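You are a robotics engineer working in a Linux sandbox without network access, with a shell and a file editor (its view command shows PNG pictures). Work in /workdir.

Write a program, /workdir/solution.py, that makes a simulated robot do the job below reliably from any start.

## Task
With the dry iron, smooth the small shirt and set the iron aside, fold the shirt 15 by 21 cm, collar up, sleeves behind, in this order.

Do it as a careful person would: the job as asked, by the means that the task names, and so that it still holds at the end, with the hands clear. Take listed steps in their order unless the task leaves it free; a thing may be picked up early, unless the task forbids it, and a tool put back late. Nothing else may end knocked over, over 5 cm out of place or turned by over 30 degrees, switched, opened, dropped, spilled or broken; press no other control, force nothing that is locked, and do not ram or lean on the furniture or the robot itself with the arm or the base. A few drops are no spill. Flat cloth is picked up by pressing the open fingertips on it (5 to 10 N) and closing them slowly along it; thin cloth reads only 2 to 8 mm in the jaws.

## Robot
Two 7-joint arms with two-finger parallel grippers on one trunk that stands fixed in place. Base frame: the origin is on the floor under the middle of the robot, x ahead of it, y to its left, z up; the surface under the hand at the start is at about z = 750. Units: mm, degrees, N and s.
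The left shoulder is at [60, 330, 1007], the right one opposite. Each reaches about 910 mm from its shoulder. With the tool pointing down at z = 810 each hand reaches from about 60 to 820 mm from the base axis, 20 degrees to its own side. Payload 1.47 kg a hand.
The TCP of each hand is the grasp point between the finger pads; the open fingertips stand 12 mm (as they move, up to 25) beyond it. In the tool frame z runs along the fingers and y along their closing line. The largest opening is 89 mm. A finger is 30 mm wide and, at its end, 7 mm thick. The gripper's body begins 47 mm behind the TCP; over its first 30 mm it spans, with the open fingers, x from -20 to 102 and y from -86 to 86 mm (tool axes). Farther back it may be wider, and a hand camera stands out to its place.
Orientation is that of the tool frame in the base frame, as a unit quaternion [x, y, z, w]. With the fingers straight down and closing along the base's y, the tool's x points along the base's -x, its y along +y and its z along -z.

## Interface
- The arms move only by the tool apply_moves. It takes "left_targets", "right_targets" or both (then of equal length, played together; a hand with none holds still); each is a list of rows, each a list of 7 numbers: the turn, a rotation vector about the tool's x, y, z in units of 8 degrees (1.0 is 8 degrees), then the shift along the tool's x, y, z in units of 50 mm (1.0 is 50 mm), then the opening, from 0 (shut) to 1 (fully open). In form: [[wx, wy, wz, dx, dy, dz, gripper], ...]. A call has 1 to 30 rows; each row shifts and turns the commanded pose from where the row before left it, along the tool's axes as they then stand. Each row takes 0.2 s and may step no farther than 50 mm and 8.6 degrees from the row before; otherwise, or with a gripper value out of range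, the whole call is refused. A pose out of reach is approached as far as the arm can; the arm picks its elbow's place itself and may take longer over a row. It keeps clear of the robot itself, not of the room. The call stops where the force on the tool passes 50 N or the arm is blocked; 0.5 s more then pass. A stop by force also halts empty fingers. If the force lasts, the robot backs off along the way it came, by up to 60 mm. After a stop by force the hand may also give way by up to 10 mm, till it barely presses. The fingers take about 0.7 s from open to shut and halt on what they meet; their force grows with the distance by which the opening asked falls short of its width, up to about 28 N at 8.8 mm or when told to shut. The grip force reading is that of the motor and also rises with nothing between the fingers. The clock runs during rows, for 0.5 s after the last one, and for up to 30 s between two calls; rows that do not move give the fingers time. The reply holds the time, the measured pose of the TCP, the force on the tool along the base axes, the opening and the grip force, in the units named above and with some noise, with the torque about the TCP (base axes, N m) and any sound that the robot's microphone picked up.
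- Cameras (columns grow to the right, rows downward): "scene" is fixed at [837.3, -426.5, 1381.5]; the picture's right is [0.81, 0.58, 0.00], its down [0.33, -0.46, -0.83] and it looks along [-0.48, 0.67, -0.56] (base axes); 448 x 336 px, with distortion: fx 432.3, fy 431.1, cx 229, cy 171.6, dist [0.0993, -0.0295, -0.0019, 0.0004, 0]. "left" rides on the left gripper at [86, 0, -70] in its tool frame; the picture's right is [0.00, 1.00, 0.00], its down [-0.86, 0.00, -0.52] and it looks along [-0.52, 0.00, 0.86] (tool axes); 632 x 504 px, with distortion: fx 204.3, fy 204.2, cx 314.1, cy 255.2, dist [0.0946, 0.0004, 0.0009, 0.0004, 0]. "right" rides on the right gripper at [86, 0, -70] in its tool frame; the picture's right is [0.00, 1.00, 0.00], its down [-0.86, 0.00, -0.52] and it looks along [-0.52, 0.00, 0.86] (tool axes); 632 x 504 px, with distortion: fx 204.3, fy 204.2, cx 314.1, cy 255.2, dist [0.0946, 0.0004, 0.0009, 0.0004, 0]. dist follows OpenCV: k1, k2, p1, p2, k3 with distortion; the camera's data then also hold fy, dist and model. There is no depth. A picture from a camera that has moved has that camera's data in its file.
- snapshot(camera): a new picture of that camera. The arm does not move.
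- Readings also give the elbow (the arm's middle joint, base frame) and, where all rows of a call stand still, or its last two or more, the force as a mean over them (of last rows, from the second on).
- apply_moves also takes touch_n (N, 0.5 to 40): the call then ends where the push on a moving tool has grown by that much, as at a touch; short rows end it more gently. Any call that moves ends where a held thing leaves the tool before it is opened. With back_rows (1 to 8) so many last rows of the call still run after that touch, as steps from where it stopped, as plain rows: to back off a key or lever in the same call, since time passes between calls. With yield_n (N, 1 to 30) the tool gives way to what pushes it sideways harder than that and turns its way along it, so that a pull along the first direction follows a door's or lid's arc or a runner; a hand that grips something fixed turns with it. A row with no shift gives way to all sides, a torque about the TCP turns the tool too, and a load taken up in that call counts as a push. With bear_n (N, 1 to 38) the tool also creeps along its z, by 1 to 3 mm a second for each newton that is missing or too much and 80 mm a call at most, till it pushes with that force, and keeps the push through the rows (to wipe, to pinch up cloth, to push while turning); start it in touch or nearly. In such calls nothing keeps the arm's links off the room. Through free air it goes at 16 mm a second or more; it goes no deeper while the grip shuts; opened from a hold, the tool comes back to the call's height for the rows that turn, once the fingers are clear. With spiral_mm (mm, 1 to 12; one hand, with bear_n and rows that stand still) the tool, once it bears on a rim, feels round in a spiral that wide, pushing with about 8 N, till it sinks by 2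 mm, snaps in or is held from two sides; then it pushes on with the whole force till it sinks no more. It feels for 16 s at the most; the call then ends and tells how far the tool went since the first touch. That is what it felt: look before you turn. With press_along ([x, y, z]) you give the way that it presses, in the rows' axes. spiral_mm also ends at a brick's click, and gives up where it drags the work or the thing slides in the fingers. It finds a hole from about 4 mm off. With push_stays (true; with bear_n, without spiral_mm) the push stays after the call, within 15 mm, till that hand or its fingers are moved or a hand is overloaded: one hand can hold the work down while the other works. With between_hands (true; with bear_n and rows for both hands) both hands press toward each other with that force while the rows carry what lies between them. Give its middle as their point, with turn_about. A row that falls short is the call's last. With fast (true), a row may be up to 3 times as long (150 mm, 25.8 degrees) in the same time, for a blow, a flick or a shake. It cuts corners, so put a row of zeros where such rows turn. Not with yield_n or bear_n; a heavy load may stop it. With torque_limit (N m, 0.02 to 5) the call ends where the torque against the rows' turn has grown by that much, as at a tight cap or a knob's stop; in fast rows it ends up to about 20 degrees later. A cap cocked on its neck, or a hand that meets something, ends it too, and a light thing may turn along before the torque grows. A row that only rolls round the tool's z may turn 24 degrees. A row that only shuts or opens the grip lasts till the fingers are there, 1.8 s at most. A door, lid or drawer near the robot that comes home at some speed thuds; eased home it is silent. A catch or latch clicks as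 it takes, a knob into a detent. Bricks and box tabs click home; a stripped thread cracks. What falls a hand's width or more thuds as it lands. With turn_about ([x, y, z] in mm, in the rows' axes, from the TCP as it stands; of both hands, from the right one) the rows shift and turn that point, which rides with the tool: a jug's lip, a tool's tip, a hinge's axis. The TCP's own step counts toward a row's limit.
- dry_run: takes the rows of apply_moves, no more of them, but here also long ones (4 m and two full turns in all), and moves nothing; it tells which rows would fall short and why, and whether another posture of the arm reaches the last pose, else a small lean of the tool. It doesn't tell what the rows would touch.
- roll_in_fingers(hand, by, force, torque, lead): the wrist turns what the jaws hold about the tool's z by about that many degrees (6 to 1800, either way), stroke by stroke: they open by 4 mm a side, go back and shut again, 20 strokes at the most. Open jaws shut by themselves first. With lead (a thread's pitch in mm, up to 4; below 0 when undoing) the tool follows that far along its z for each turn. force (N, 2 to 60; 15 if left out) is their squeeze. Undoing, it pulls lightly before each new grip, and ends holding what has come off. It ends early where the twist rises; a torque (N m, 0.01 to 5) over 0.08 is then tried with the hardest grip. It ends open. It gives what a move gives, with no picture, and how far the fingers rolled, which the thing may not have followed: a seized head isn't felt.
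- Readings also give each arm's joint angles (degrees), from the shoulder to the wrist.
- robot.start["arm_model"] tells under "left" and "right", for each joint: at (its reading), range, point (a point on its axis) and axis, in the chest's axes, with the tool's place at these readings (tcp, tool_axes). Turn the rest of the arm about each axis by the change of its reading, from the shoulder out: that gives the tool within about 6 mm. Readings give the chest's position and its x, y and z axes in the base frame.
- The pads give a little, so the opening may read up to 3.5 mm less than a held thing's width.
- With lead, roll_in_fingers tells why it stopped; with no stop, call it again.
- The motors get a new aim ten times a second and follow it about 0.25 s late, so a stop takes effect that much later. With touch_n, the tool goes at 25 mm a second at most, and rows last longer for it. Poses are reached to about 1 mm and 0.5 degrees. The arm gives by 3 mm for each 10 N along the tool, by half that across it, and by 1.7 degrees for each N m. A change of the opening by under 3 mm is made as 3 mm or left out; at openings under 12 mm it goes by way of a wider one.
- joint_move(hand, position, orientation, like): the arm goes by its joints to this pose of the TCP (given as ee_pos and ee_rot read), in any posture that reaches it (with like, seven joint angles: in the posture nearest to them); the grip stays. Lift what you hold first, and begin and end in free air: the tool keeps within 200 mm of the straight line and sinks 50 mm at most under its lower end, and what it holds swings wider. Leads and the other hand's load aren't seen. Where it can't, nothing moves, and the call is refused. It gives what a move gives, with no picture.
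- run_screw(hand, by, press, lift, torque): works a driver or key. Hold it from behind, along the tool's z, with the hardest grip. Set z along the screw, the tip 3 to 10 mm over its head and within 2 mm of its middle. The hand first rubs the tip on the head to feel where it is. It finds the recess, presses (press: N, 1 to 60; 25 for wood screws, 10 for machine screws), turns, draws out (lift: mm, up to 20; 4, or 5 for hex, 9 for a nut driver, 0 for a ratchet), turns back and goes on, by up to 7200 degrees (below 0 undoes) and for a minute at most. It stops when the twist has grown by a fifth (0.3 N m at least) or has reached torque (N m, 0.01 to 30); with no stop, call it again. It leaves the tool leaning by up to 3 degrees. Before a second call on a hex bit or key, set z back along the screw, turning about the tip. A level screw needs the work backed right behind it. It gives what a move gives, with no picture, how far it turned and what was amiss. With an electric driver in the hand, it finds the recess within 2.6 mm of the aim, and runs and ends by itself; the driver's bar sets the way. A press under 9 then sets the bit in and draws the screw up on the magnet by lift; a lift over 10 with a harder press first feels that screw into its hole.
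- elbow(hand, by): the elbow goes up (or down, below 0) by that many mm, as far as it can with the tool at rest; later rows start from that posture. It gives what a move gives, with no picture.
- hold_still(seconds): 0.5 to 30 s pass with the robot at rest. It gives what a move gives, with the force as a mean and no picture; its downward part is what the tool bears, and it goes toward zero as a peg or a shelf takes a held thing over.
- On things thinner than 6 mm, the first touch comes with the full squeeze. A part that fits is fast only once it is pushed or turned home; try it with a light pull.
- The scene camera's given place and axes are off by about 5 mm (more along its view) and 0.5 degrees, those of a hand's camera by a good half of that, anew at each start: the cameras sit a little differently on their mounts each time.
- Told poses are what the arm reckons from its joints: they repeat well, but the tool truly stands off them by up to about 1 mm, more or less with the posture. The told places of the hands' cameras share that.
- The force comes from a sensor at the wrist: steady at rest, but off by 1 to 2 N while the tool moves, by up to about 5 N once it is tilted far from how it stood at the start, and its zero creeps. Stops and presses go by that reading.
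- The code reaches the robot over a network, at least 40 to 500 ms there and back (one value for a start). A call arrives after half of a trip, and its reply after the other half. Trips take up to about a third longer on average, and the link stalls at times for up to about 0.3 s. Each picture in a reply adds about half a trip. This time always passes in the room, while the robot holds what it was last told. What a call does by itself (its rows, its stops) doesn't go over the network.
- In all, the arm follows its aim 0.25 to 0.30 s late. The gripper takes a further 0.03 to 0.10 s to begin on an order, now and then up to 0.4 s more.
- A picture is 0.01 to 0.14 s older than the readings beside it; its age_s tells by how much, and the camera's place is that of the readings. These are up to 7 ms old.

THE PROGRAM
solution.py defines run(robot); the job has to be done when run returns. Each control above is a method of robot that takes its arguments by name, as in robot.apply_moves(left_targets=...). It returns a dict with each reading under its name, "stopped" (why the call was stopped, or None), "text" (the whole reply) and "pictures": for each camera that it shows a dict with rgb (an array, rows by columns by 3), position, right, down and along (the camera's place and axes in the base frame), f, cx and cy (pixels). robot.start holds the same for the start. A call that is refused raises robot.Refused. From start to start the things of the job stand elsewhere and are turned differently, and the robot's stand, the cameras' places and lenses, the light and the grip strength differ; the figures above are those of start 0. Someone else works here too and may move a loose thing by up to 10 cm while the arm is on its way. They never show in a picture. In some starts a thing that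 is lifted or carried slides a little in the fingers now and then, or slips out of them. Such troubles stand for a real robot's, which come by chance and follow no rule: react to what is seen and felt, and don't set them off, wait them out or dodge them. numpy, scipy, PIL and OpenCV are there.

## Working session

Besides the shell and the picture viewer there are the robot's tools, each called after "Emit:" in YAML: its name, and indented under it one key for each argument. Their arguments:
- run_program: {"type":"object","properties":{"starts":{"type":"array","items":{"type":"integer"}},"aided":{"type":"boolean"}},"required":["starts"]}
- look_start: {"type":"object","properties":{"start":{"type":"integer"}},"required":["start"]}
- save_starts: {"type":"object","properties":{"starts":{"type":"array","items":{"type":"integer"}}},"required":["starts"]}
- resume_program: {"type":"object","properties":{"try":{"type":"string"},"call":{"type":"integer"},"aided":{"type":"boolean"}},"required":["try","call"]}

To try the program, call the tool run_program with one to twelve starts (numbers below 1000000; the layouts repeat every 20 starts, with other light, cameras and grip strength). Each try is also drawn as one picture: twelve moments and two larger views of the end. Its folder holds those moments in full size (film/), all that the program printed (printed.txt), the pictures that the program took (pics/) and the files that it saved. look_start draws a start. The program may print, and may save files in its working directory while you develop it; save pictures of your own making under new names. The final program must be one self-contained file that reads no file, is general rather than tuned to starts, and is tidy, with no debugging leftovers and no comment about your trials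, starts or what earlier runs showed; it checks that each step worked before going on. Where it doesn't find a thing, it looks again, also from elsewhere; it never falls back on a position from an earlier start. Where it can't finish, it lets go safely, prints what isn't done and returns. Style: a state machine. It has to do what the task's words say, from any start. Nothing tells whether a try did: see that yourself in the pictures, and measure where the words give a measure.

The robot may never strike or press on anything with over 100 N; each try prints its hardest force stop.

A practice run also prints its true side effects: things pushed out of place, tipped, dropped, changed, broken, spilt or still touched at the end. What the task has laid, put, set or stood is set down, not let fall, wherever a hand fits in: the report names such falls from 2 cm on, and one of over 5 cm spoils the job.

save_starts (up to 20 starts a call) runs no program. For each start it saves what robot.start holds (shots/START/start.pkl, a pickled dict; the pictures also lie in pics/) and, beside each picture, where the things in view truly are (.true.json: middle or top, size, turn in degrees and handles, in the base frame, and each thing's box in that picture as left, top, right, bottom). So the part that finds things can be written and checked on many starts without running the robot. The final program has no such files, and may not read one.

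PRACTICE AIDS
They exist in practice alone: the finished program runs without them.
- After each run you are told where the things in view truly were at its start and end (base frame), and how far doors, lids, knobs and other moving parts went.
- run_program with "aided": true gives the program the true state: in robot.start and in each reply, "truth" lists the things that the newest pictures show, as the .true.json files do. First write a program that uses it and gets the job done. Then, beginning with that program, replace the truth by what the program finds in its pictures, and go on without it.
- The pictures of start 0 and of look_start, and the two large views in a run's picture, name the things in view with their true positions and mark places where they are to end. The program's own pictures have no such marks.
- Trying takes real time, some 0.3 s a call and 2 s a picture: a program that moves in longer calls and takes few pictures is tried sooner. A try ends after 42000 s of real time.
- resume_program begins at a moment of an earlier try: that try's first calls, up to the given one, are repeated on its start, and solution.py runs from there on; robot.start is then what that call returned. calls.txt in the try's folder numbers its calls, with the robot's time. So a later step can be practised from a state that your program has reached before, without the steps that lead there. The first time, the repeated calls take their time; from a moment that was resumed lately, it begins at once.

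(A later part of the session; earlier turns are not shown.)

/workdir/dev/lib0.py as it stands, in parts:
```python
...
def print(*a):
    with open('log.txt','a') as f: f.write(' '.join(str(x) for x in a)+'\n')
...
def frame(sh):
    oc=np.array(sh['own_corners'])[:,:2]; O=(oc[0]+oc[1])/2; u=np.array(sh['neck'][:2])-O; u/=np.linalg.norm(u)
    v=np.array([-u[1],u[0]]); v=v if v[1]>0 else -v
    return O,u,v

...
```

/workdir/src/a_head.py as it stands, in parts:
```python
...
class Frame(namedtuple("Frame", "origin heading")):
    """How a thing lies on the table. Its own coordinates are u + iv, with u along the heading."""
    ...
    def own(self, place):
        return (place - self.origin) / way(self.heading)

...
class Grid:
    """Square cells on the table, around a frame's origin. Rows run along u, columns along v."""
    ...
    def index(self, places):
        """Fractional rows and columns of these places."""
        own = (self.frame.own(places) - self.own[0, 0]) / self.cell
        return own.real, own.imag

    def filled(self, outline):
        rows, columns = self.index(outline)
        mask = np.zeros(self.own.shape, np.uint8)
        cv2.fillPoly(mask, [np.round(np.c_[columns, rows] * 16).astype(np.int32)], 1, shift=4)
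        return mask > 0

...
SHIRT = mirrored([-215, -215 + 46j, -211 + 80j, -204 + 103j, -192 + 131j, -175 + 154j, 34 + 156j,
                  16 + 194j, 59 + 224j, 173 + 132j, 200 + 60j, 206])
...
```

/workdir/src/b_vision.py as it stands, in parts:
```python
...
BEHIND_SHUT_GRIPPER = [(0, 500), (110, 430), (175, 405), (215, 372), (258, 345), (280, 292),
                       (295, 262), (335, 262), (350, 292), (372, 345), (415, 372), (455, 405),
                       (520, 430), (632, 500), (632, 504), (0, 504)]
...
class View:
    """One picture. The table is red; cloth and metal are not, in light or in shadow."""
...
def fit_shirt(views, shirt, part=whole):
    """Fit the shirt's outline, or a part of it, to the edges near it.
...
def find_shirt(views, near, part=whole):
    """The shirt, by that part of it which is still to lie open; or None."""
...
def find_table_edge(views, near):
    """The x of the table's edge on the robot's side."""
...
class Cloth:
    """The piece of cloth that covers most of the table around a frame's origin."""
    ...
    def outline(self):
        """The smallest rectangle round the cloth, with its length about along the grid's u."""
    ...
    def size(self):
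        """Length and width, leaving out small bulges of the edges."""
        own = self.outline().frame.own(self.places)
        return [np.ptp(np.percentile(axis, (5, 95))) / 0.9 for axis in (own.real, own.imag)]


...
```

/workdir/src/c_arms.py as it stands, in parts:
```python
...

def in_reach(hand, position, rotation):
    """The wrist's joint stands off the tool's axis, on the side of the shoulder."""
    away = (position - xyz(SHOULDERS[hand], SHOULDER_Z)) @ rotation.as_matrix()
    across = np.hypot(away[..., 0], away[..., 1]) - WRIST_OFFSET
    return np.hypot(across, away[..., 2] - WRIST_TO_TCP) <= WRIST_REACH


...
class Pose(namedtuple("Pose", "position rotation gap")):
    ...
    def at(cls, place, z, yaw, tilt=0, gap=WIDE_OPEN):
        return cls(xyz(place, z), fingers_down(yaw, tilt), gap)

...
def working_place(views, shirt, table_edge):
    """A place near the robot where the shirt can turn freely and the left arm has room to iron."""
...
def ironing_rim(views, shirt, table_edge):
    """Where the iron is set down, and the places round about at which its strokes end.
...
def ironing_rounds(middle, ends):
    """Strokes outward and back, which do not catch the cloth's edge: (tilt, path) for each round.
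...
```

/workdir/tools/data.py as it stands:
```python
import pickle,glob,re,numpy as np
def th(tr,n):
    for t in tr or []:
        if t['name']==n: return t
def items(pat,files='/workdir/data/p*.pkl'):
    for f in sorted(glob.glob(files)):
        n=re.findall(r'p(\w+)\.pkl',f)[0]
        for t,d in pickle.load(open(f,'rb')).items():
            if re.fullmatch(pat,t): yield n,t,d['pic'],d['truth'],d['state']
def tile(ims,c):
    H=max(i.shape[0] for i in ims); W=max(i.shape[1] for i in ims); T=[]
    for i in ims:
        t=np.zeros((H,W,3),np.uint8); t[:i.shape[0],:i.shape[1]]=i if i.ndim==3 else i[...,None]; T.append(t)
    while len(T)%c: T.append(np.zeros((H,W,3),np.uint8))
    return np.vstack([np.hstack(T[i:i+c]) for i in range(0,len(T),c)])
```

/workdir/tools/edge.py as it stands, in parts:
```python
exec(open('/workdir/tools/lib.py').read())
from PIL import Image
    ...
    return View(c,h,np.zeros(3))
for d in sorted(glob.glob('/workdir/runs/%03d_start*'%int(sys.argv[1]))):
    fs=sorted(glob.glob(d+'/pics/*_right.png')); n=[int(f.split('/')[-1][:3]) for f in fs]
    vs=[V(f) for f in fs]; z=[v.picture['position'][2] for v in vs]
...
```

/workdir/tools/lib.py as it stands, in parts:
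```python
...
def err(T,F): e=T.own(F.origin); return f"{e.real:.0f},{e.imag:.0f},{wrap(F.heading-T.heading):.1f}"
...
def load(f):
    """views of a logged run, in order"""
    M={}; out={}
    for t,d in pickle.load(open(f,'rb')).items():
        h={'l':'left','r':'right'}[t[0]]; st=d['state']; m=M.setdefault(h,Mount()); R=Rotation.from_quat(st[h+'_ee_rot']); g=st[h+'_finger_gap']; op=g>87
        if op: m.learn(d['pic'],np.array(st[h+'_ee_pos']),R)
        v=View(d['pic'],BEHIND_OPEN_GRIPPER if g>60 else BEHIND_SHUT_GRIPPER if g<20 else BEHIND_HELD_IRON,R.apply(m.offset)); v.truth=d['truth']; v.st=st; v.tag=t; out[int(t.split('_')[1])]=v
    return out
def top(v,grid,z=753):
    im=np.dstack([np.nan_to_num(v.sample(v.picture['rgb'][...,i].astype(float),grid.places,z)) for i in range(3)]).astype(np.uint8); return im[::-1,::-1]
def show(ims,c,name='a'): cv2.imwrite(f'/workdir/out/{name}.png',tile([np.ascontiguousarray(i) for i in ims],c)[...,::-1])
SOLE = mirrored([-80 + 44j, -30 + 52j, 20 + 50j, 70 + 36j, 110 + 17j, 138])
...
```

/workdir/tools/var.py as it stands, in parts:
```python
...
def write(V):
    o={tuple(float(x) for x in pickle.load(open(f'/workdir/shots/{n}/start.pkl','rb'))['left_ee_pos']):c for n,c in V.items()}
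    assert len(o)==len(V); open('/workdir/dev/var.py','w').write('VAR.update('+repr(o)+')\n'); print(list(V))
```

View /workdir/out/b.png

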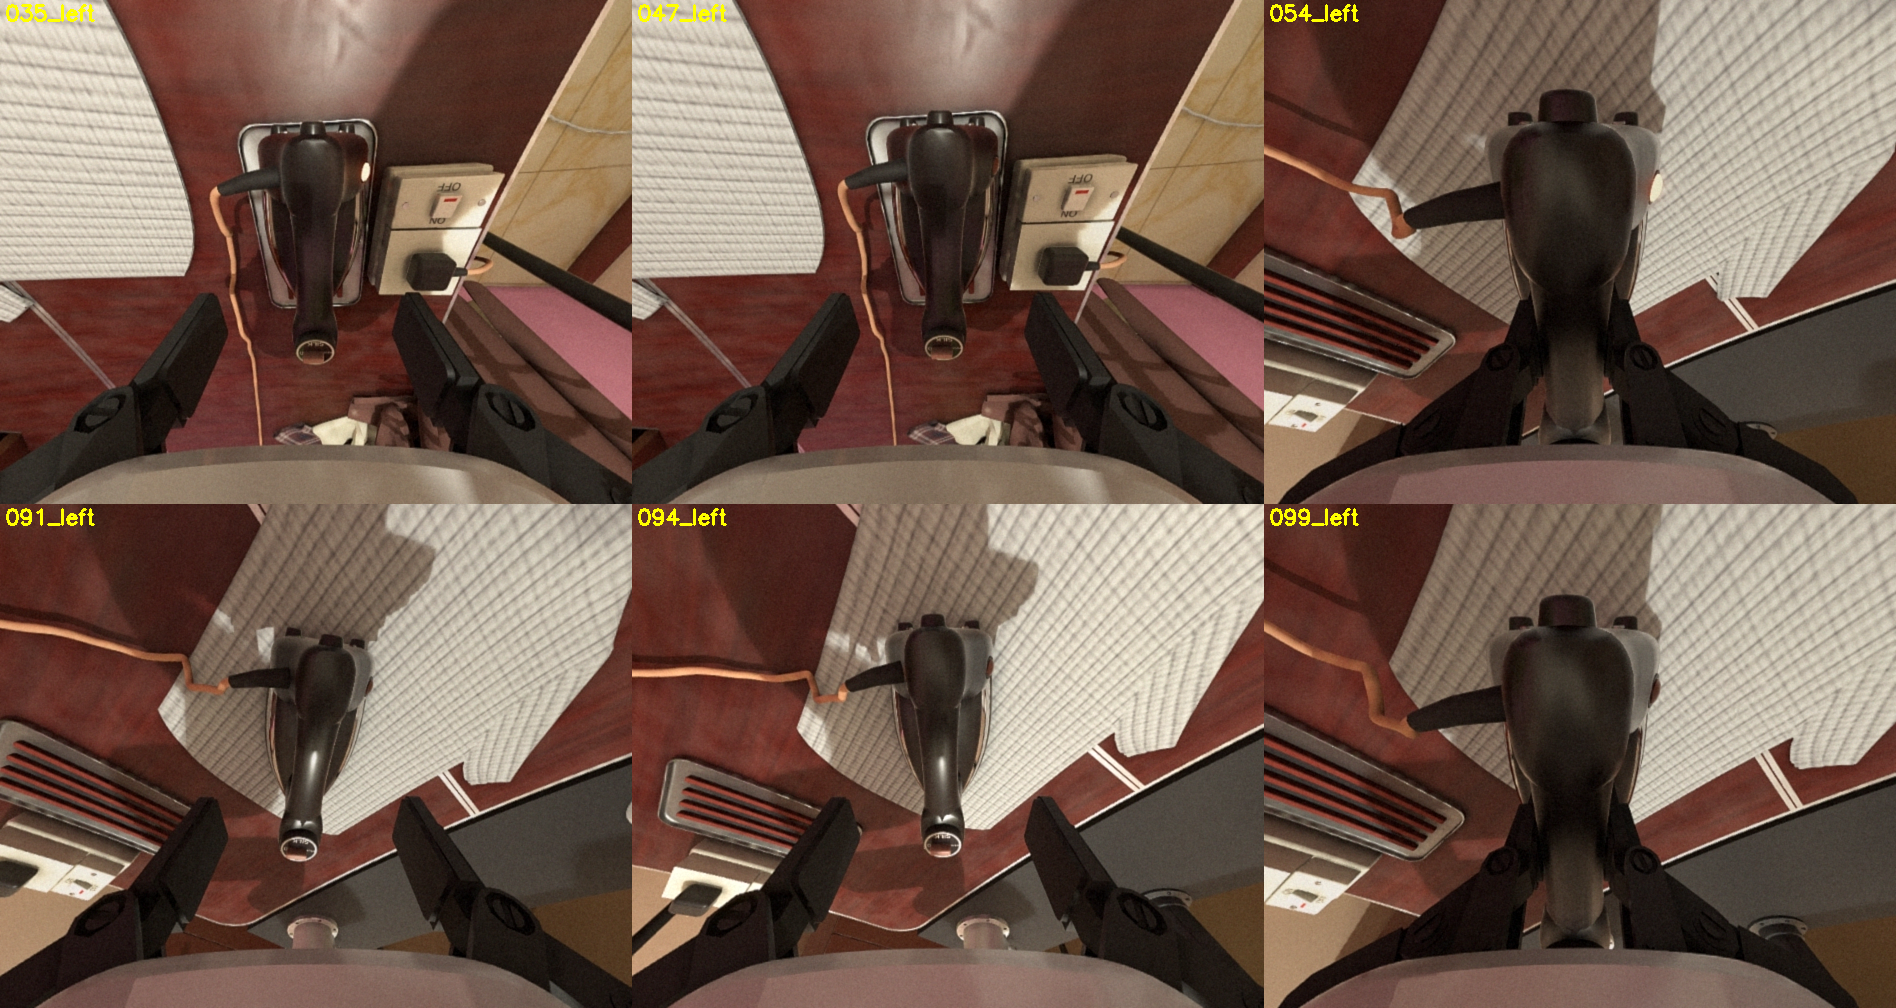

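View /workdir/runs/021_start1022/film.png

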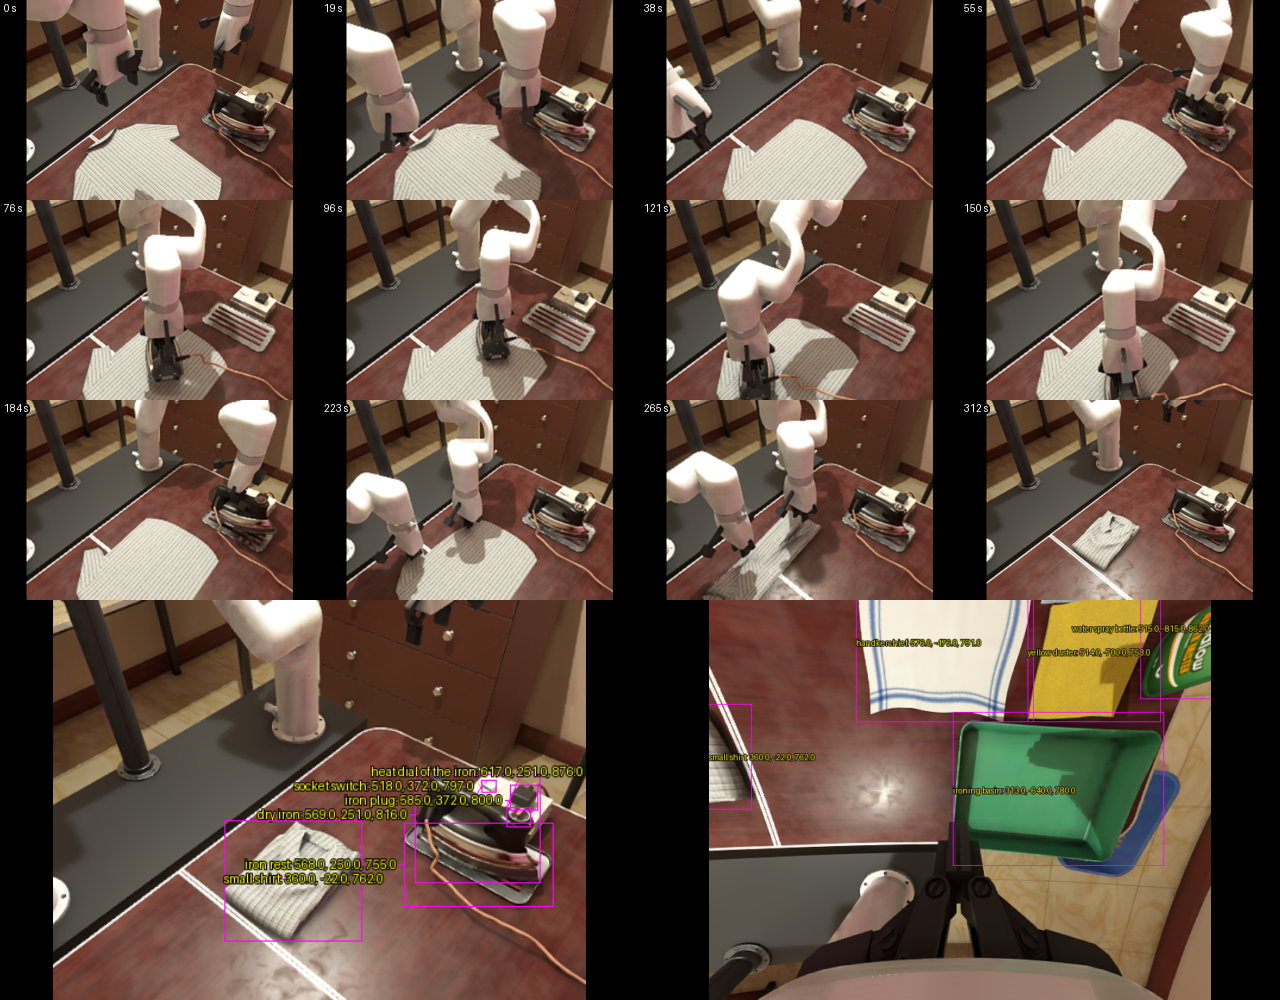

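```bash
cd /workdir && cat > tools/drift.py <<'E'
exec(open('/workdir/tools/lib.py').read())
from PIL import Image
def V(f,h=BEHIND_SHUT_GRIPPER):
    c=json.load(open(f[:-3]+'json')); c=c.get('camera',c) if isinstance(c.get('camera'),dict) else c
    c={k:(np.array(v) if isinstance(v,list) else v) for k,v in c.items()}; c['rgb']=np.array(Image.open(f).convert('RGB'))
    return View(c,h,np.zeros(3))
ims=[]
for d in sorted(glob.glob('/workdir/runs/%03d_start*'%int(sys.argv[1]))):
    fs=sorted(glob.glob(d+'/pics/*_right.png'))
    vs=[V(f) for f in fs]; z=[v.picture['position'][2] for v in vs]
    pairs=[i for i in range(len(fs)-1) if z[i]>1040 and z[i+1]>1040 and abs(z[i]-z[i+1])<3 and 250<vs[i].picture['position'][1]-vs[i+1].picture['position'][1]<330]
    n=[int(fs[i].split('/')[-1][:3]) for i in pairs]; k=[j for j in range(len(n)) if n[j]<60][-1]
    S=[]; 
    for i in pairs[k:k+2]:
        w=vs[i:i+2]; p=w[0].picture['position']; s=find_shirt(w,complex(p[0]+90,p[1]-140)); e=find_table_edge(w,s.origin); S.append((s,working_place(w,s,e),w,fit_shirt(w,s)[1]))
    print(d[-4:],'drift',err(S[0][0],S[1][0]),'| off goal before',err(S[0][1],S[0][0]),'after',err(S[1][1],S[1][0]),'fit %.2f %.2f'%(S[0][3],S[1][3]))
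    if d[-4:] in sys.argv[2:]:
        G=Grid(S[0][0],300,300,1.5)
        for s,g,w,_ in S:
            im=np.ascontiguousarray(top(w[0],G)); r,c=G.index(S[0][0].at(SHIRT)); h,wd=im.shape[:2]
            cv2.polylines(im,[np.c_[wd-1-c,h-1-r].astype(np.int32)],True,(0,255,0)); cv2.putText(im,d[-4:],(5,15),0,.5,(255,255,0)); ims.append(im)
show(ims,4)
E
python3 tools/drift.py 21 1025 1029
```

```text
1022 drift 9,-20,3.6 | off goal before 0,8,0.1 after 8,-12,3.7 fit 0.95 0.95
1023 drift 7,-17,3.1 | off goal before 0,12,-1.0 after 8,-8,2.1 fit 0.95 0.97
1025 drift 13,-27,2.1 | off goal before 8,-4,1.2 after 16,-28,3.4 fit 0.99 0.95
1026 drift -2,-10,2.4 | off goal before 12,-4,0.1 after 8,-16,2.5 fit 0.74 0.81
1027 drift 10,-18,2.5 | off goal before 4,-0,-0.2 after 12,-16,2.4 fit 0.96 0.90
1029 drift 1,-3,-0.2 | off goal before -0,0,-0.7 after -0,0,-0.8 fit 0.96 0.90
1030 drift 2,-1,0.3 | off goal before -0,0,-0.3 after 4,-0,-0.0 fit 0.94 0.94
1032 drift 12,-2,93.9 | off goal before 20,8,-92.5 after 20,-4,1.4 fit 0.99 0.93
1035 drift 3,-5,1.0 | off goal before 4,4,1.5 after 8,-0,2.5 fit 0.95 0.94
1036 drift 4,-12,2.5 | off goal before 0,8,-0.1 after -0,-4,2.4 fit 0.97 0.96
1037 drift 3,-4,0.9 | off goal before 0,12,-0.5 after 0,8,0.4 fit 0.95 0.96
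1038 drift 5,-13,2.0 | off goal before 4,-0,1.4 after 8,-12,3.3 fit 0.97 0.97
```

View /workdir/out/a.png

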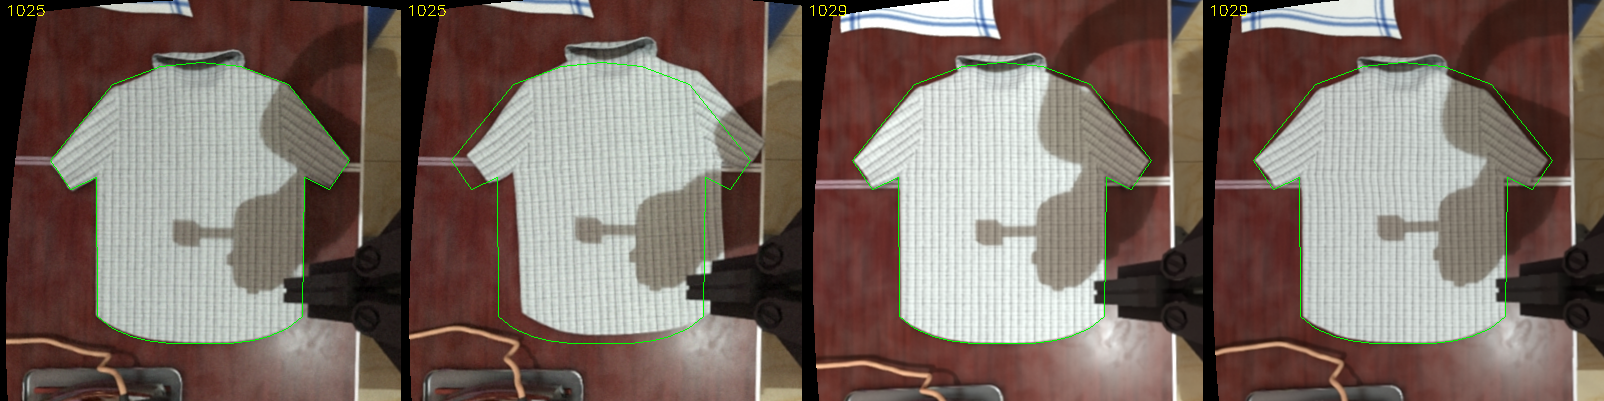

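```bash
cd /workdir && python3 - <<'E'
s=open('tools/drift.py').read()
a=s.index("    pairs=["); b=s.index("    S=[]")
s=s[:a]+'''    L=[int(f.split('/')[-1][:3]) for f in sorted(glob.glob(d+'/pics/*_left.png'))]; N=[int(f.split('/')[-1][:3]) for f in fs]
    j=max(range(len(N)-1),key=lambda j:sum(N[j]<l<N[j+1] for l in L)); pairs=[j-1,j+1]; k=0
'''+s[b:]
open('tools/drift.py','w').write(s)
E
python3 tools/drift.py 19 1018; echo; python3 tools/drift.py 21 1029 1032; cp out/a.png out/b.png; python3 tools/fake2.py 0 5 18 2 6 13 15 14 >/dev/null
```

```text
1000 drift 9,-20,3.3 | off goal before -4,4,-0.0 after 4,-16,3.3 fit 0.97 0.97
1001 drift 3,-10,1.6 | off goal before -8,0,0.8 after -4,-8,2.4 fit 0.98 0.97
1002 drift 2,-8,1.1 | off goal before 0,4,-0.2 after -0,-4,0.9 fit 0.96 0.97
1004 drift 7,-17,2.9 | off goal before 0,4,-0.1 after 4,-12,2.8 fit 0.97 0.96
1005 drift 4,-15,2.1 | off goal before 0,4,1.1 after 8,-16,3.2 fit 0.99 0.99
1006 drift 23,-6,1.8 | off goal before -0,0,-0.6 after 24,-4,1.2 fit 0.97 0.98
1008 drift 8,-15,2.4 | off goal before 8,-8,-0.0 after 16,-24,2.4 fit 0.94 0.92
1011 drift 3,-8,1.3 | off goal before 0,12,-0.6 after -0,0,0.7 fit 0.93 0.96
1013 drift 2,-4,0.3 | off goal before 0,12,0.7 after 0,8,1.0 fit 0.96 0.96
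1014 drift 6,-12,2.7 | off goal before 4,4,-0.6 after 12,-8,2.1 fit 0.96 0.96

1022 drift 9,-20,3.6 | off goal before 0,8,0.1 after 8,-12,3.7 fit 0.95 0.95
1023 drift 7,-17,3.1 | off goal before 0,12,-1.0 after 8,-8,2.1 fit 0.95 0.97
1025 drift 13,-27,2.1 | off goal before 8,-4,1.2 after 16,-28,3.4 fit 0.99 0.95
1026 drift -2,-10,2.4 | off goal before 12,-4,0.1 after 8,-16,2.5 fit 0.74 0.81
1027 drift 10,-18,2.5 | off goal before 4,-0,-0.2 after 12,-16,2.4 fit 0.96 0.90
1029 drift 39,14,0.3 | off goal before -0,0,-0.7 after 36,16,-0.4 fit 0.96 0.76
1030 drift 2,-1,0.3 | off goal before -0,0,-0.3 after 4,-0,-0.0 fit 0.94 0.94
1032 drift 16,-8,2.1 | off goal before 4,-0,-0.7 after 20,-4,1.4 fit 0.97 0.93
1035 drift 3,-5,1.0 | off goal before 4,4,1.5 after 8,-0,2.5 fit 0.95 0.94
1036 drift 4,-12,2.5 | off goal before 0,8,-0.1 after -0,-4,2.4 fit 0.97 0.96
1037 drift 3,-4,0.9 | off goal before 0,12,-0.5 after 0,8,0.4 fit 0.95 0.96
1038 drift 5,-13,2.0 | off goal before 4,-0,1.4 after 8,-12,3.3 fit 0.97 0.97Traceback (most recent call last):
  File "/workdir/tools/drift.py", line 15, in <module>
    w=vs[i:i+2]; p=w[0].picture['position']; s=find_shirt(w,complex(p[0]+90,p[1]-140)); e=find_table_edge(w,s.origin); S.append((s,working_place(w,s,e),w,fit_shirt(w,s)[1]))
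                                                                                                            ^^^^^^^^
AttributeError: 'NoneType' object has no attribute 'origin'
```

View /workdir/out/b.png

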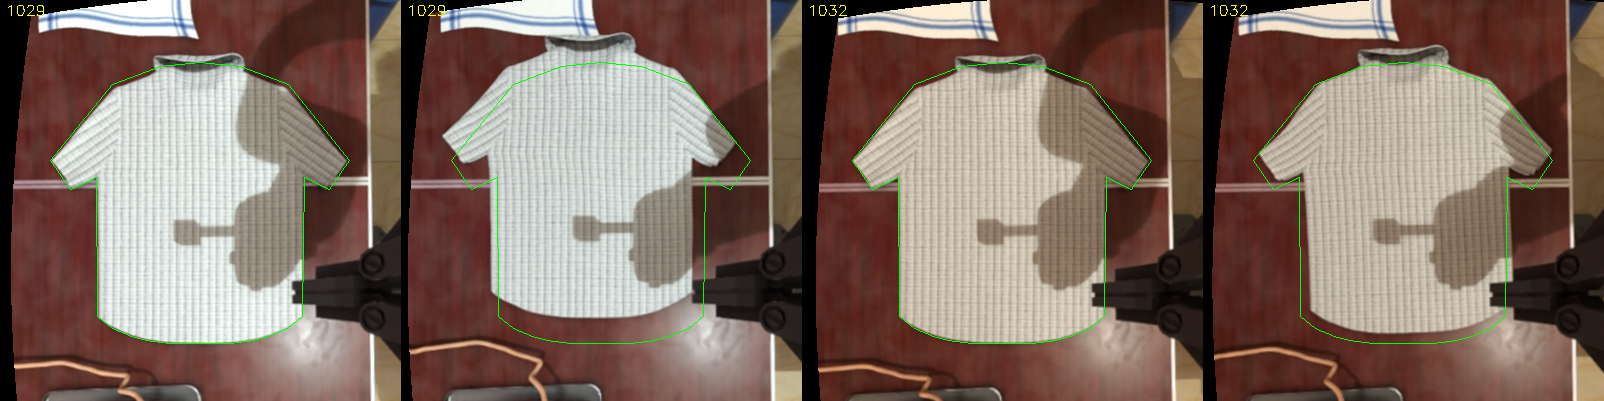

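View /workdir/out/a.png

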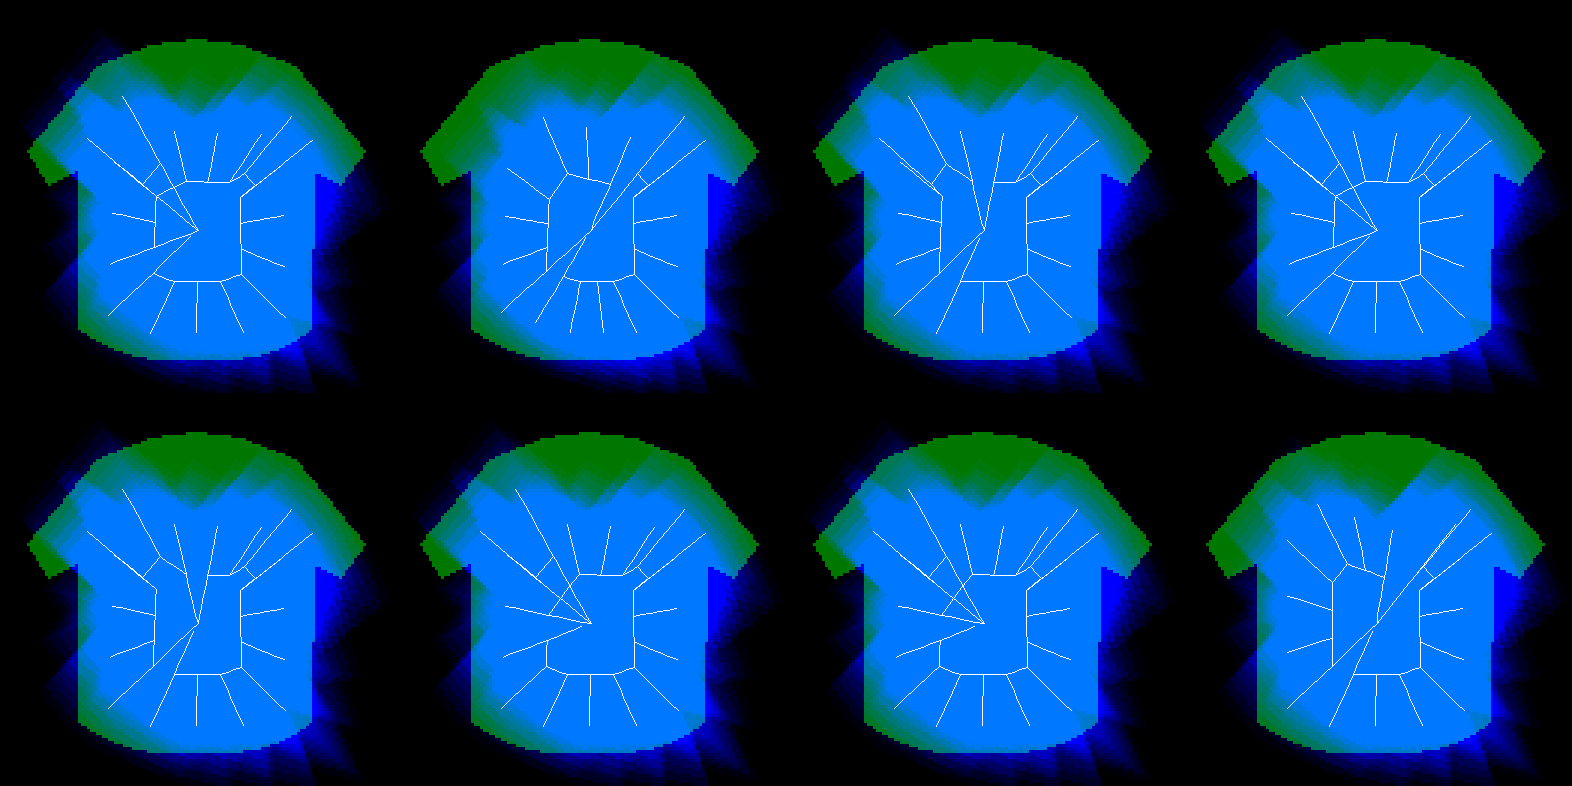

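```bash
cd /workdir && cat tools/pk.py; echo ----; cat tools/sd.py; ls data | tr '\n' ' '; python3 tools/pk.py 18 2>&1 | tail -20
```

```text
exec(open('/workdir/tools/lib.py').read())
import re
ims=[]
for f in sys.argv[1:]:
    V=load(f); ks=[k for k,v in V.items() if 'inspect_packet' in v.tag]
    if not ks: print(f,'no packet'); continue
    v=V[ks[-2]]; S=Frame(*v.st['shirt']); t=th(v.truth,'small shirt'); n=f.split('_')[-1][:-4]
    C=np.array(t['corners'])[:,:2]@[1,1j]; c=S.own(C); L=open(f[:-3]+'txt').read(); seg=L[L.rindex('== fold_in_half'):]
    g=re.findall(r'\] g(\d\.\d)',seg)[:2]; nk=S.own(complex(*t['neck'][:2])); hm=S.own(np.array(t['own_corners'])[:2,:2]@[1,1j])
    print(n,'gaps',g,'fold %.0f,%.0f end %.0f,%.0f'%tuple(np.sort(c.real)[::-1]),'w %.0f'%np.ptp(c.imag),'neck %.0f,%.0f'%(nk.real,nk.imag),'hemcorners',np.round(hm.real),'top',t['top_z'],'open',t['lies_open'])
    G=Grid(Frame(S.at(-105),S.heading),150,100,0.8); im=np.ascontiguousarray(top(v,G,762))
    for u in (0,-215):
        r,_=G.index(S.at(u)); r=int(im.shape[0]-1-r); cv2.line(im,(0,r),(14,r),(0,255,0)); cv2.line(im,(236,r),(250,r),(0,255,0))
    cv2.putText(im,n,(5,15),0,.5,(255,255,0)); ims.append(im)
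show(ims,6)
----
exec(open('/workdir/tools/lib.py').read())
ims=[]
for f in sys.argv[1:]:
    V=load(f); ks=[k for k,v in V.items() if 'inspect_side' in v.tag]
    for a,b in zip(ks[::2],ks[1::2]):
        vs=[V[a],V[b]]; v=vs[0]; S=Frame(*v.st['shirt']); S=find_shirt(vs,S.origin,lambda o:o.imag>20) or S
        c=Cloth(vs,S,v.st['edge']); G=Grid(S,240,250,1.6); im=np.ascontiguousarray(top(vs[1],G,755))
        r,q=c.grid.index(G.places); m=ndimage.map_coordinates(c.mask*1.,[r,q],order=0)[::-1,::-1]>0
        im[m^ndimage.binary_erosion(m)]=(0,255,0)
        for p in SIDE_PINCHES.values():
            for s in (1,-1):
                P=[G.index(S.at(complex(p.u,s*(p.v+d)))) for d in (0,46)]; P=[(int(im.shape[1]-1-q),int(im.shape[0]-1-r)) for r,q in P]; cv2.line(im,*P,(255,0,255),2)
        cv2.putText(im,f[5:-4]+' %d'%a,(5,15),0,.5,(255,255,0)); ims.append(im)
show(ims,5)
g11.pkl g18.pkl g2.pkl g5.pkl p200.pkl p201.pkl p202.pkl p203.pkl p205.pkl p206.pkl p208.pkl p211.pkl p214.pkl p217.pkl p218.pkl p219.pkl r13_0.pkl r13_0.txt r13_11.pkl r13_11.txt r13_13.pkl r13_13.txt r13_15.pkl r13_15.txt r13_17.pkl r13_17.txt r13_18.pkl r13_18.txt r13_2.pkl r13_2.txt r13_201.pkl r13_201.txt r13_3.pkl r13_3.txt r13_4.pkl r13_4.txt r13_5.pkl r13_5.txt r13_6.pkl r13_6.txt r14_0.pkl r14_0.txt r14_1.pkl r14_1.txt r14_11.pkl r14_11.txt r14_13.pkl r14_13.txt r14_15.pkl r14_15.txt r14_17.pkl r14_17.txt r14_19.pkl r14_19.txt r14_2.pkl r14_2.txt r14_3.pkl r14_3.txt r14_4.pkl r14_4.txt r14_5.pkl r14_5.txt r14_6.pkl r14_6.txt r15_220.pkl r15_220.txt r15_222.pkl r15_222.txt r15_225.pkl r15_225.txt r15_228.pkl r15_228.txt r15_231.pkl r15_231.txt r15_233.pkl r15_233.txt r15_238.pkl r15_238.txt r15_239.pkl r15_239.txt r16_0.pkl r16_0.txt r16_1.pkl r16_1.txt r16_11.pkl r16_11.txt r16_13.pkl r16_13.txt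 r16_14.pkl r16_14.txt r16_18.pkl r16_18.txt r16_19.pkl r16_19.txt r16_2.pkl r16_2.txt r16_4.pkl r16_4.txt r16_5.pkl r16_5.txt r16_6.pkl r16_6.txt r16_8.pkl r16_8.txt r17_0.pkl r17_0.txt r17_1.pkl r17_1.txt r17_11.pkl r17_11.txt r17_13.pkl r17_13.txt r17_14.pkl r17_14.txt r17_18.pkl r17_18.txt r17_19.pkl r17_19.txt r17_2.pkl r17_2.txt r17_4.pkl r17_4.txt r17_5.pkl r17_5.txt r17_6.pkl r17_6.txt r17_8.pkl r17_8.txt r18_240.pkl r18_240.txt r18_242.pkl r18_242.txt r18_243.pkl r18_243.txt r18_245.pkl r18_245.txt r18_247.pkl r18_247.txt r18_249.pkl r18_249.txt r18_250.pkl r18_250.txt r18_252.pkl r18_252.txt r18_255.pkl r18_255.txt r18_256.pkl r18_256.txt r18_257.pkl r18_257.txt r18_258.pkl r18_258.txt r20_0.pkl r20_0.txt r20_1.pkl r20_1.txt r20_10.pkl r20_10.txt r20_12.pkl r20_12.txt r20_13.pkl r20_13.txt r20_17.pkl r20_17.txt r20_19.pkl r20_19.txt r20_3.pkl r20_3.txt r20_4.pkl r20_4.txt r20_7.pkl r20_7.txt r20_8.pkl r20_8.txt r20_9.pkl r20_9.txt solution_v1.py solution_v2.py src_run14 Traceback (most recent call last):
  File "/workdir/tools/pk.py", line 5, in <module>
    V=load(f); ks=[k for k,v in V.items() if 'inspect_packet' in v.tag]
  File "<string>", line 25, in load
FileNotFoundError: [Errno 2] No such file or directory: '18'
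```

```bash
cd /workdir && python3 tools/pk.py data/r18_*.pkl; cat > /tmp/w.py <<'E'
exec(open('/workdir/tools/lib.py').read())
for f in sorted(glob.glob('/workdir/data/r18_*.pkl')):
    V=load(f); ks=[k for k,v in V.items() if 'inspect_packet' in v.tag]; vs=[V[k] for k in ks[-2:]]; v=vs[0]; t=th(v.truth,'small shirt')
    C=np.array(t['corners'])[:,:2]@[1,1j]; S=Frame(C.mean(),-90); cl=Cloth(vs,S,v.st['edge'],15); o=cl.outline(); c=o.frame.own(C)
    print(f[-7:-4],'true corners span %.0f x %.0f'%(np.ptp(c.imag),np.ptp(c.real)),'| box %.0f x %.0f'%(o.width,o.length),'| size %.0f x %.0f'%tuple(cl.size()[::-1]), 'corner sides',np.round(abs(C-np.roll(C,1))))
E
python3 /tmp/w.py
```

```text
240 gaps ['0.0', '3.2'] fold 4,-1 end -204,-206 w 151 neck -186,-2 hemcorners [-170. -171.] top 791.0 open 0.25
242 gaps ['0.0', '2.8'] fold 7,2 end -210,-211 w 148 neck -182,-5 hemcorners [-177. -172.] top 782.0 open 0.27
243 gaps ['0.0', '3.1'] fold 1,-1 end -205,-208 w 140 neck -186,4 hemcorners [-167. -158.] top 790.0 open 0.24
245 gaps ['0.0', '3.2'] fold -4,-4 end -212,-214 w 142 neck -184,-5 hemcorners [-180. -171.] top 786.0 open 0.26
247 gaps ['0.0', '3.7'] fold 1,1 end -201,-202 w 149 neck -186,-2 hemcorners [-163. -165.] top 788.0 open 0.25
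249 gaps ['0.0', '2.6'] fold -3,-4 end -211,-212 w 150 neck -186,-6 hemcorners [-176. -170.] top 786.0 open 0.25
250 gaps ['0.0', '3.2'] fold 2,-4 end -205,-211 w 148 neck -186,5 hemcorners [-166. -171.] top 784.0 open 0.25
252 gaps ['0.0', '3.2'] fold -3,-4 end -206,-207 w 147 neck -187,-6 hemcorners [-172. -161.] top 789.0 open 0.26
255 gaps ['0.0', '7.6'] fold 8,5 end -205,-206 w 147 neck -183,-1 hemcorners [-162. -166.] top 788.0 open 0.26
256 gaps ['0.0', '3.6'] fold 2,1 end -203,-205 w 142 neck -185,-2 hemcorners [-169. -165.] top 784.0 open 0.25
257 gaps ['0.0', '3.1'] fold 4,-1 end -206,-209 w 148 neck -183,-1 hemcorners [-172. -172.] top 789.0 open 0.26
258 gaps ['0.0', '3.2'] fold 3,-4 end -209,-209 w 136 neck -189,-2 hemcorners [-173. -170.] top 785.0 open 0.25
240 true corners span 148 x 208 | box 146 x 226 | size 142 x 216 corner sides [142. 205. 148. 208.]
242 true corners span 148 x 217 | box 146 x 217 | size 142 x 215 corner sides [143. 212. 148. 217.]
243 true corners span 136 x 207 | box 138 x 213 | size 136 x 208 corner sides [133. 207. 135. 206.]
245 true corners span 142 x 210 | box 149 x 215 | size 143 x 209 corner sides [133. 210. 142. 208.]
247 true corners span 144 x 206 | box 148 x 220 | size 145 x 212 corner sides [144. 203. 143. 202.]
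249 true corners span 144 x 213 | box 144 x 215 | size 139 x 209 corner sides [143. 208. 141. 208.]
250 true corners span 144 x 210 | box 150 x 226 | size 145 x 212 corner sides [139. 208. 137. 207.]
252 true corners span 146 x 212 | box 148 x 217 | size 144 x 210 corner sides [141. 203. 141. 203.]
255 true corners span 144 x 214 | box 150 x 227 | size 145 x 216 corner sides [143. 210. 142. 213.]
256 true corners span 145 x 209 | box 143 x 215 | size 140 x 207 corner sides [141. 207. 140. 204.]
257 true corners span 147 x 211 | box 149 x 222 | size 144 x 213 corner sides [140. 208. 146. 210.]
258 true corners span 138 x 212 | box 145 x 222 | size 140 x 214 corner sides [132. 205. 136. 212.]
```

```bash
cd /workdir && cat > /tmp/cov.py <<'E'
exec(open('/workdir/tools/lib.py').read())
def rim(shirt,spacing):
    global STROKE_SPACING,find_other_things
    STROKE_SPACING=spacing; find_other_things=lambda v,g,*a:np.zeros(g.own.shape,bool)
    return ironing_rim([],shirt,0)
def rows(path,start,speed):
    out=[]; p=start
    for q in path:
        n=int(1+abs(q-p)/(0.2*speed)); out+=list(p+(q-p)*np.arange(1,n+1)/n); p=q
    return out
IM=[]
for name,spacing,stroke in (('now',85,(0.5,1,0.5)),('slow',85,(0.5,.9,.94,.97,1,1,.97,.94,.9,.5)),('pause3',85,(0.5,1,1,1,1,.5)),('pause5',85,(0.5,1,1,1,1,1,1,.5)),('pause5 s70',70,(0.5,1,1,1,1,1,1,.5)),('p5 s60',60,(0.5,1,1,1,1,1,1,.5))):
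    STROKE=stroke; R=[]
    for c in (550+0j,646-68j,658+49j,500-100j,600-120j):
        S=Frame(c,-90); m,e=rim(S,spacing); P=[]
        for t,p in ironing_rounds(m,e): P+=rows(p,m,65)
        g=Grid(S,260,260,4); M=g.filled(S.at(SHIRT)); dw=sum(g.filled(Frame(p,138).at(SOLE))*0.2 for p in P)
        R.append([len(e),len(P)*.2]+[(dw[M]>x).mean() for x in (0,.5,1,2)])
        if c==550: IM.append(cv2.resize(np.dstack([np.clip(dw*200,0,255),M*120,M*0]).astype(np.uint8),None,fx=2,fy=2,interpolation=0)[::-1,::-1])
    print(name,np.round(np.mean(R,0),3),'min',np.round(np.min(R,0)[2:],3))
cv2.imwrite('/workdir/out/a.png',tile(IM,6))
E
python3 /tmp/cov.py
```

```text
now [17.2   57.2    0.941  0.911  0.867  0.788] min [0.931 0.892 0.835 0.757]
slow [17.2   73.76   0.941  0.931  0.92   0.864] min [0.931 0.918 0.903 0.835]
pause3 [17.2   67.52   0.941  0.941  0.917  0.852] min [0.931 0.931 0.898 0.82 ]
pause5 [17.2   74.4    0.941  0.941  0.941  0.884] min [0.931 0.931 0.931 0.852]
pause5 s70 [19.    81.68   0.944  0.944  0.944  0.895] min [0.936 0.936 0.936 0.867]
p5 s60 [23.4   96.72   0.946  0.946  0.946  0.904] min [0.938 0.938 0.938 0.881]
```

View /workdir/out/a.png

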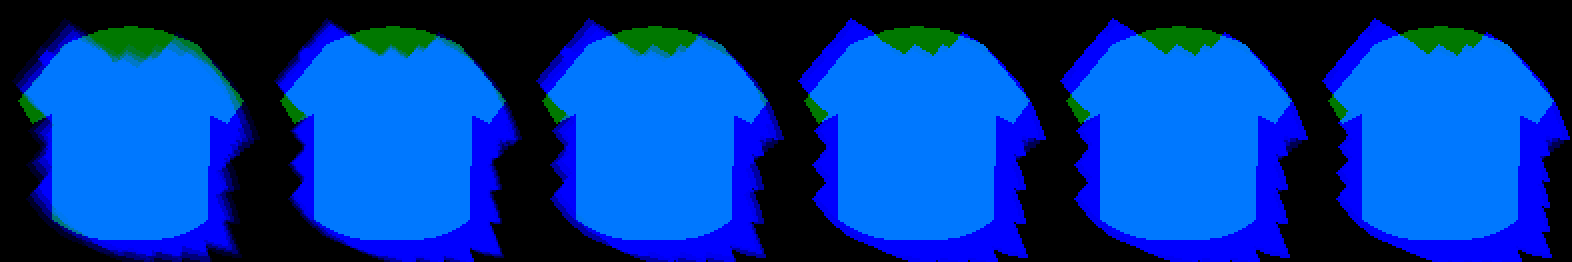

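```bash
cd /workdir && cat > /tmp/strip.py <<'E'
exec(open('/workdir/tools/lib.py').read())
from PIL import Image
def V(f,h=BEHIND_SHUT_GRIPPER):
    c=json.load(open(f[:-3]+'json')); c=c.get('camera',c) if isinstance(c.get('camera'),dict) else c
    c={k:(np.array(v) if isinstance(v,list) else v) for k,v in c.items()}; c['rgb']=np.array(Image.open(f).convert('RGB'))
    return View(c,h,np.zeros(3))
for d in sorted(glob.glob('/workdir/runs/%03d_start*'%int(sys.argv[1]))):
    fs=sorted(glob.glob(d+'/pics/*_right.png'))
    w=[V(f) for f in fs[-7:-5]]; p=w[0].picture['position']; near=complex(p[0]+90,p[1]-140)
    s=find_shirt(w,near,lambda o:o.imag>20)
    if not s: print(d[-4:],'?'); continue
    e=find_table_edge(w,s.origin); own=s.own(Cloth(w,s,e).places); ne=np.percentile(own.imag,.4)
    w=[V(f) for f in fs[-4:-2]]; o2=s.own(Cloth(w,s,e).places)
    print(d[-4:],'near edge %.0f'%ne,'| strip',[tuple(int(f(o2.imag[abs(o2.real-u)<10])) for f in (np.min,np.max)) for u in (-160,-80,0,80,150)])
E
python3 /tmp/strip.py 21
```

```text
1022 near edge -74 | strip [(-76, 74), (-72, 76), (-70, 80), (-60, 84), (-58, 86)]
1023 near edge -70 | strip [(-58, 84), (-60, 86), (-64, 86), (-62, 88), (-62, 88)]
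1025 near edge -76 | strip [(-82, 64), (-78, 74), (-68, 76), (-60, 80), (-52, 83)]
1026 near edge -64 | strip [(-68, 78), (-62, 84), (-56, 86), (-52, 92), (-52, 94)]
1027 near edge -60 | strip [(-60, 79), (-58, 82), (-57, 84), (-50, 86), (-52, 88)]
1029 near edge -64 | strip [(-66, 78), (-62, 82), (-58, 86), (-54, 88), (-54, 88)]
1030 near edge -70 | strip [(-70, 76), (-66, 82), (-61, 88), (-58, 92), (-56, 96)]
1032 near edge -70 | strip [(-70, 72), (-60, 80), (-58, 88), (-50, 92), (-46, 96)]
1035 near edge -72 | strip [(-74, 76), (-70, 80), (-66, 78), (-60, 80), (-58, 82)]
1036 near edge -170 | strip [(-74, 84), (-70, 82), (-70, 82), (-76, 84), (-64, 86)]
1037 near edge -72 | strip [(-74, 74), (-70, 76), (-66, 80), (-62, 84), (-60, 86)]
1038 near edge -68 | strip [(-74, 76), (-66, 78), (-62, 84), (-52, 85), (-48, 88)]
```

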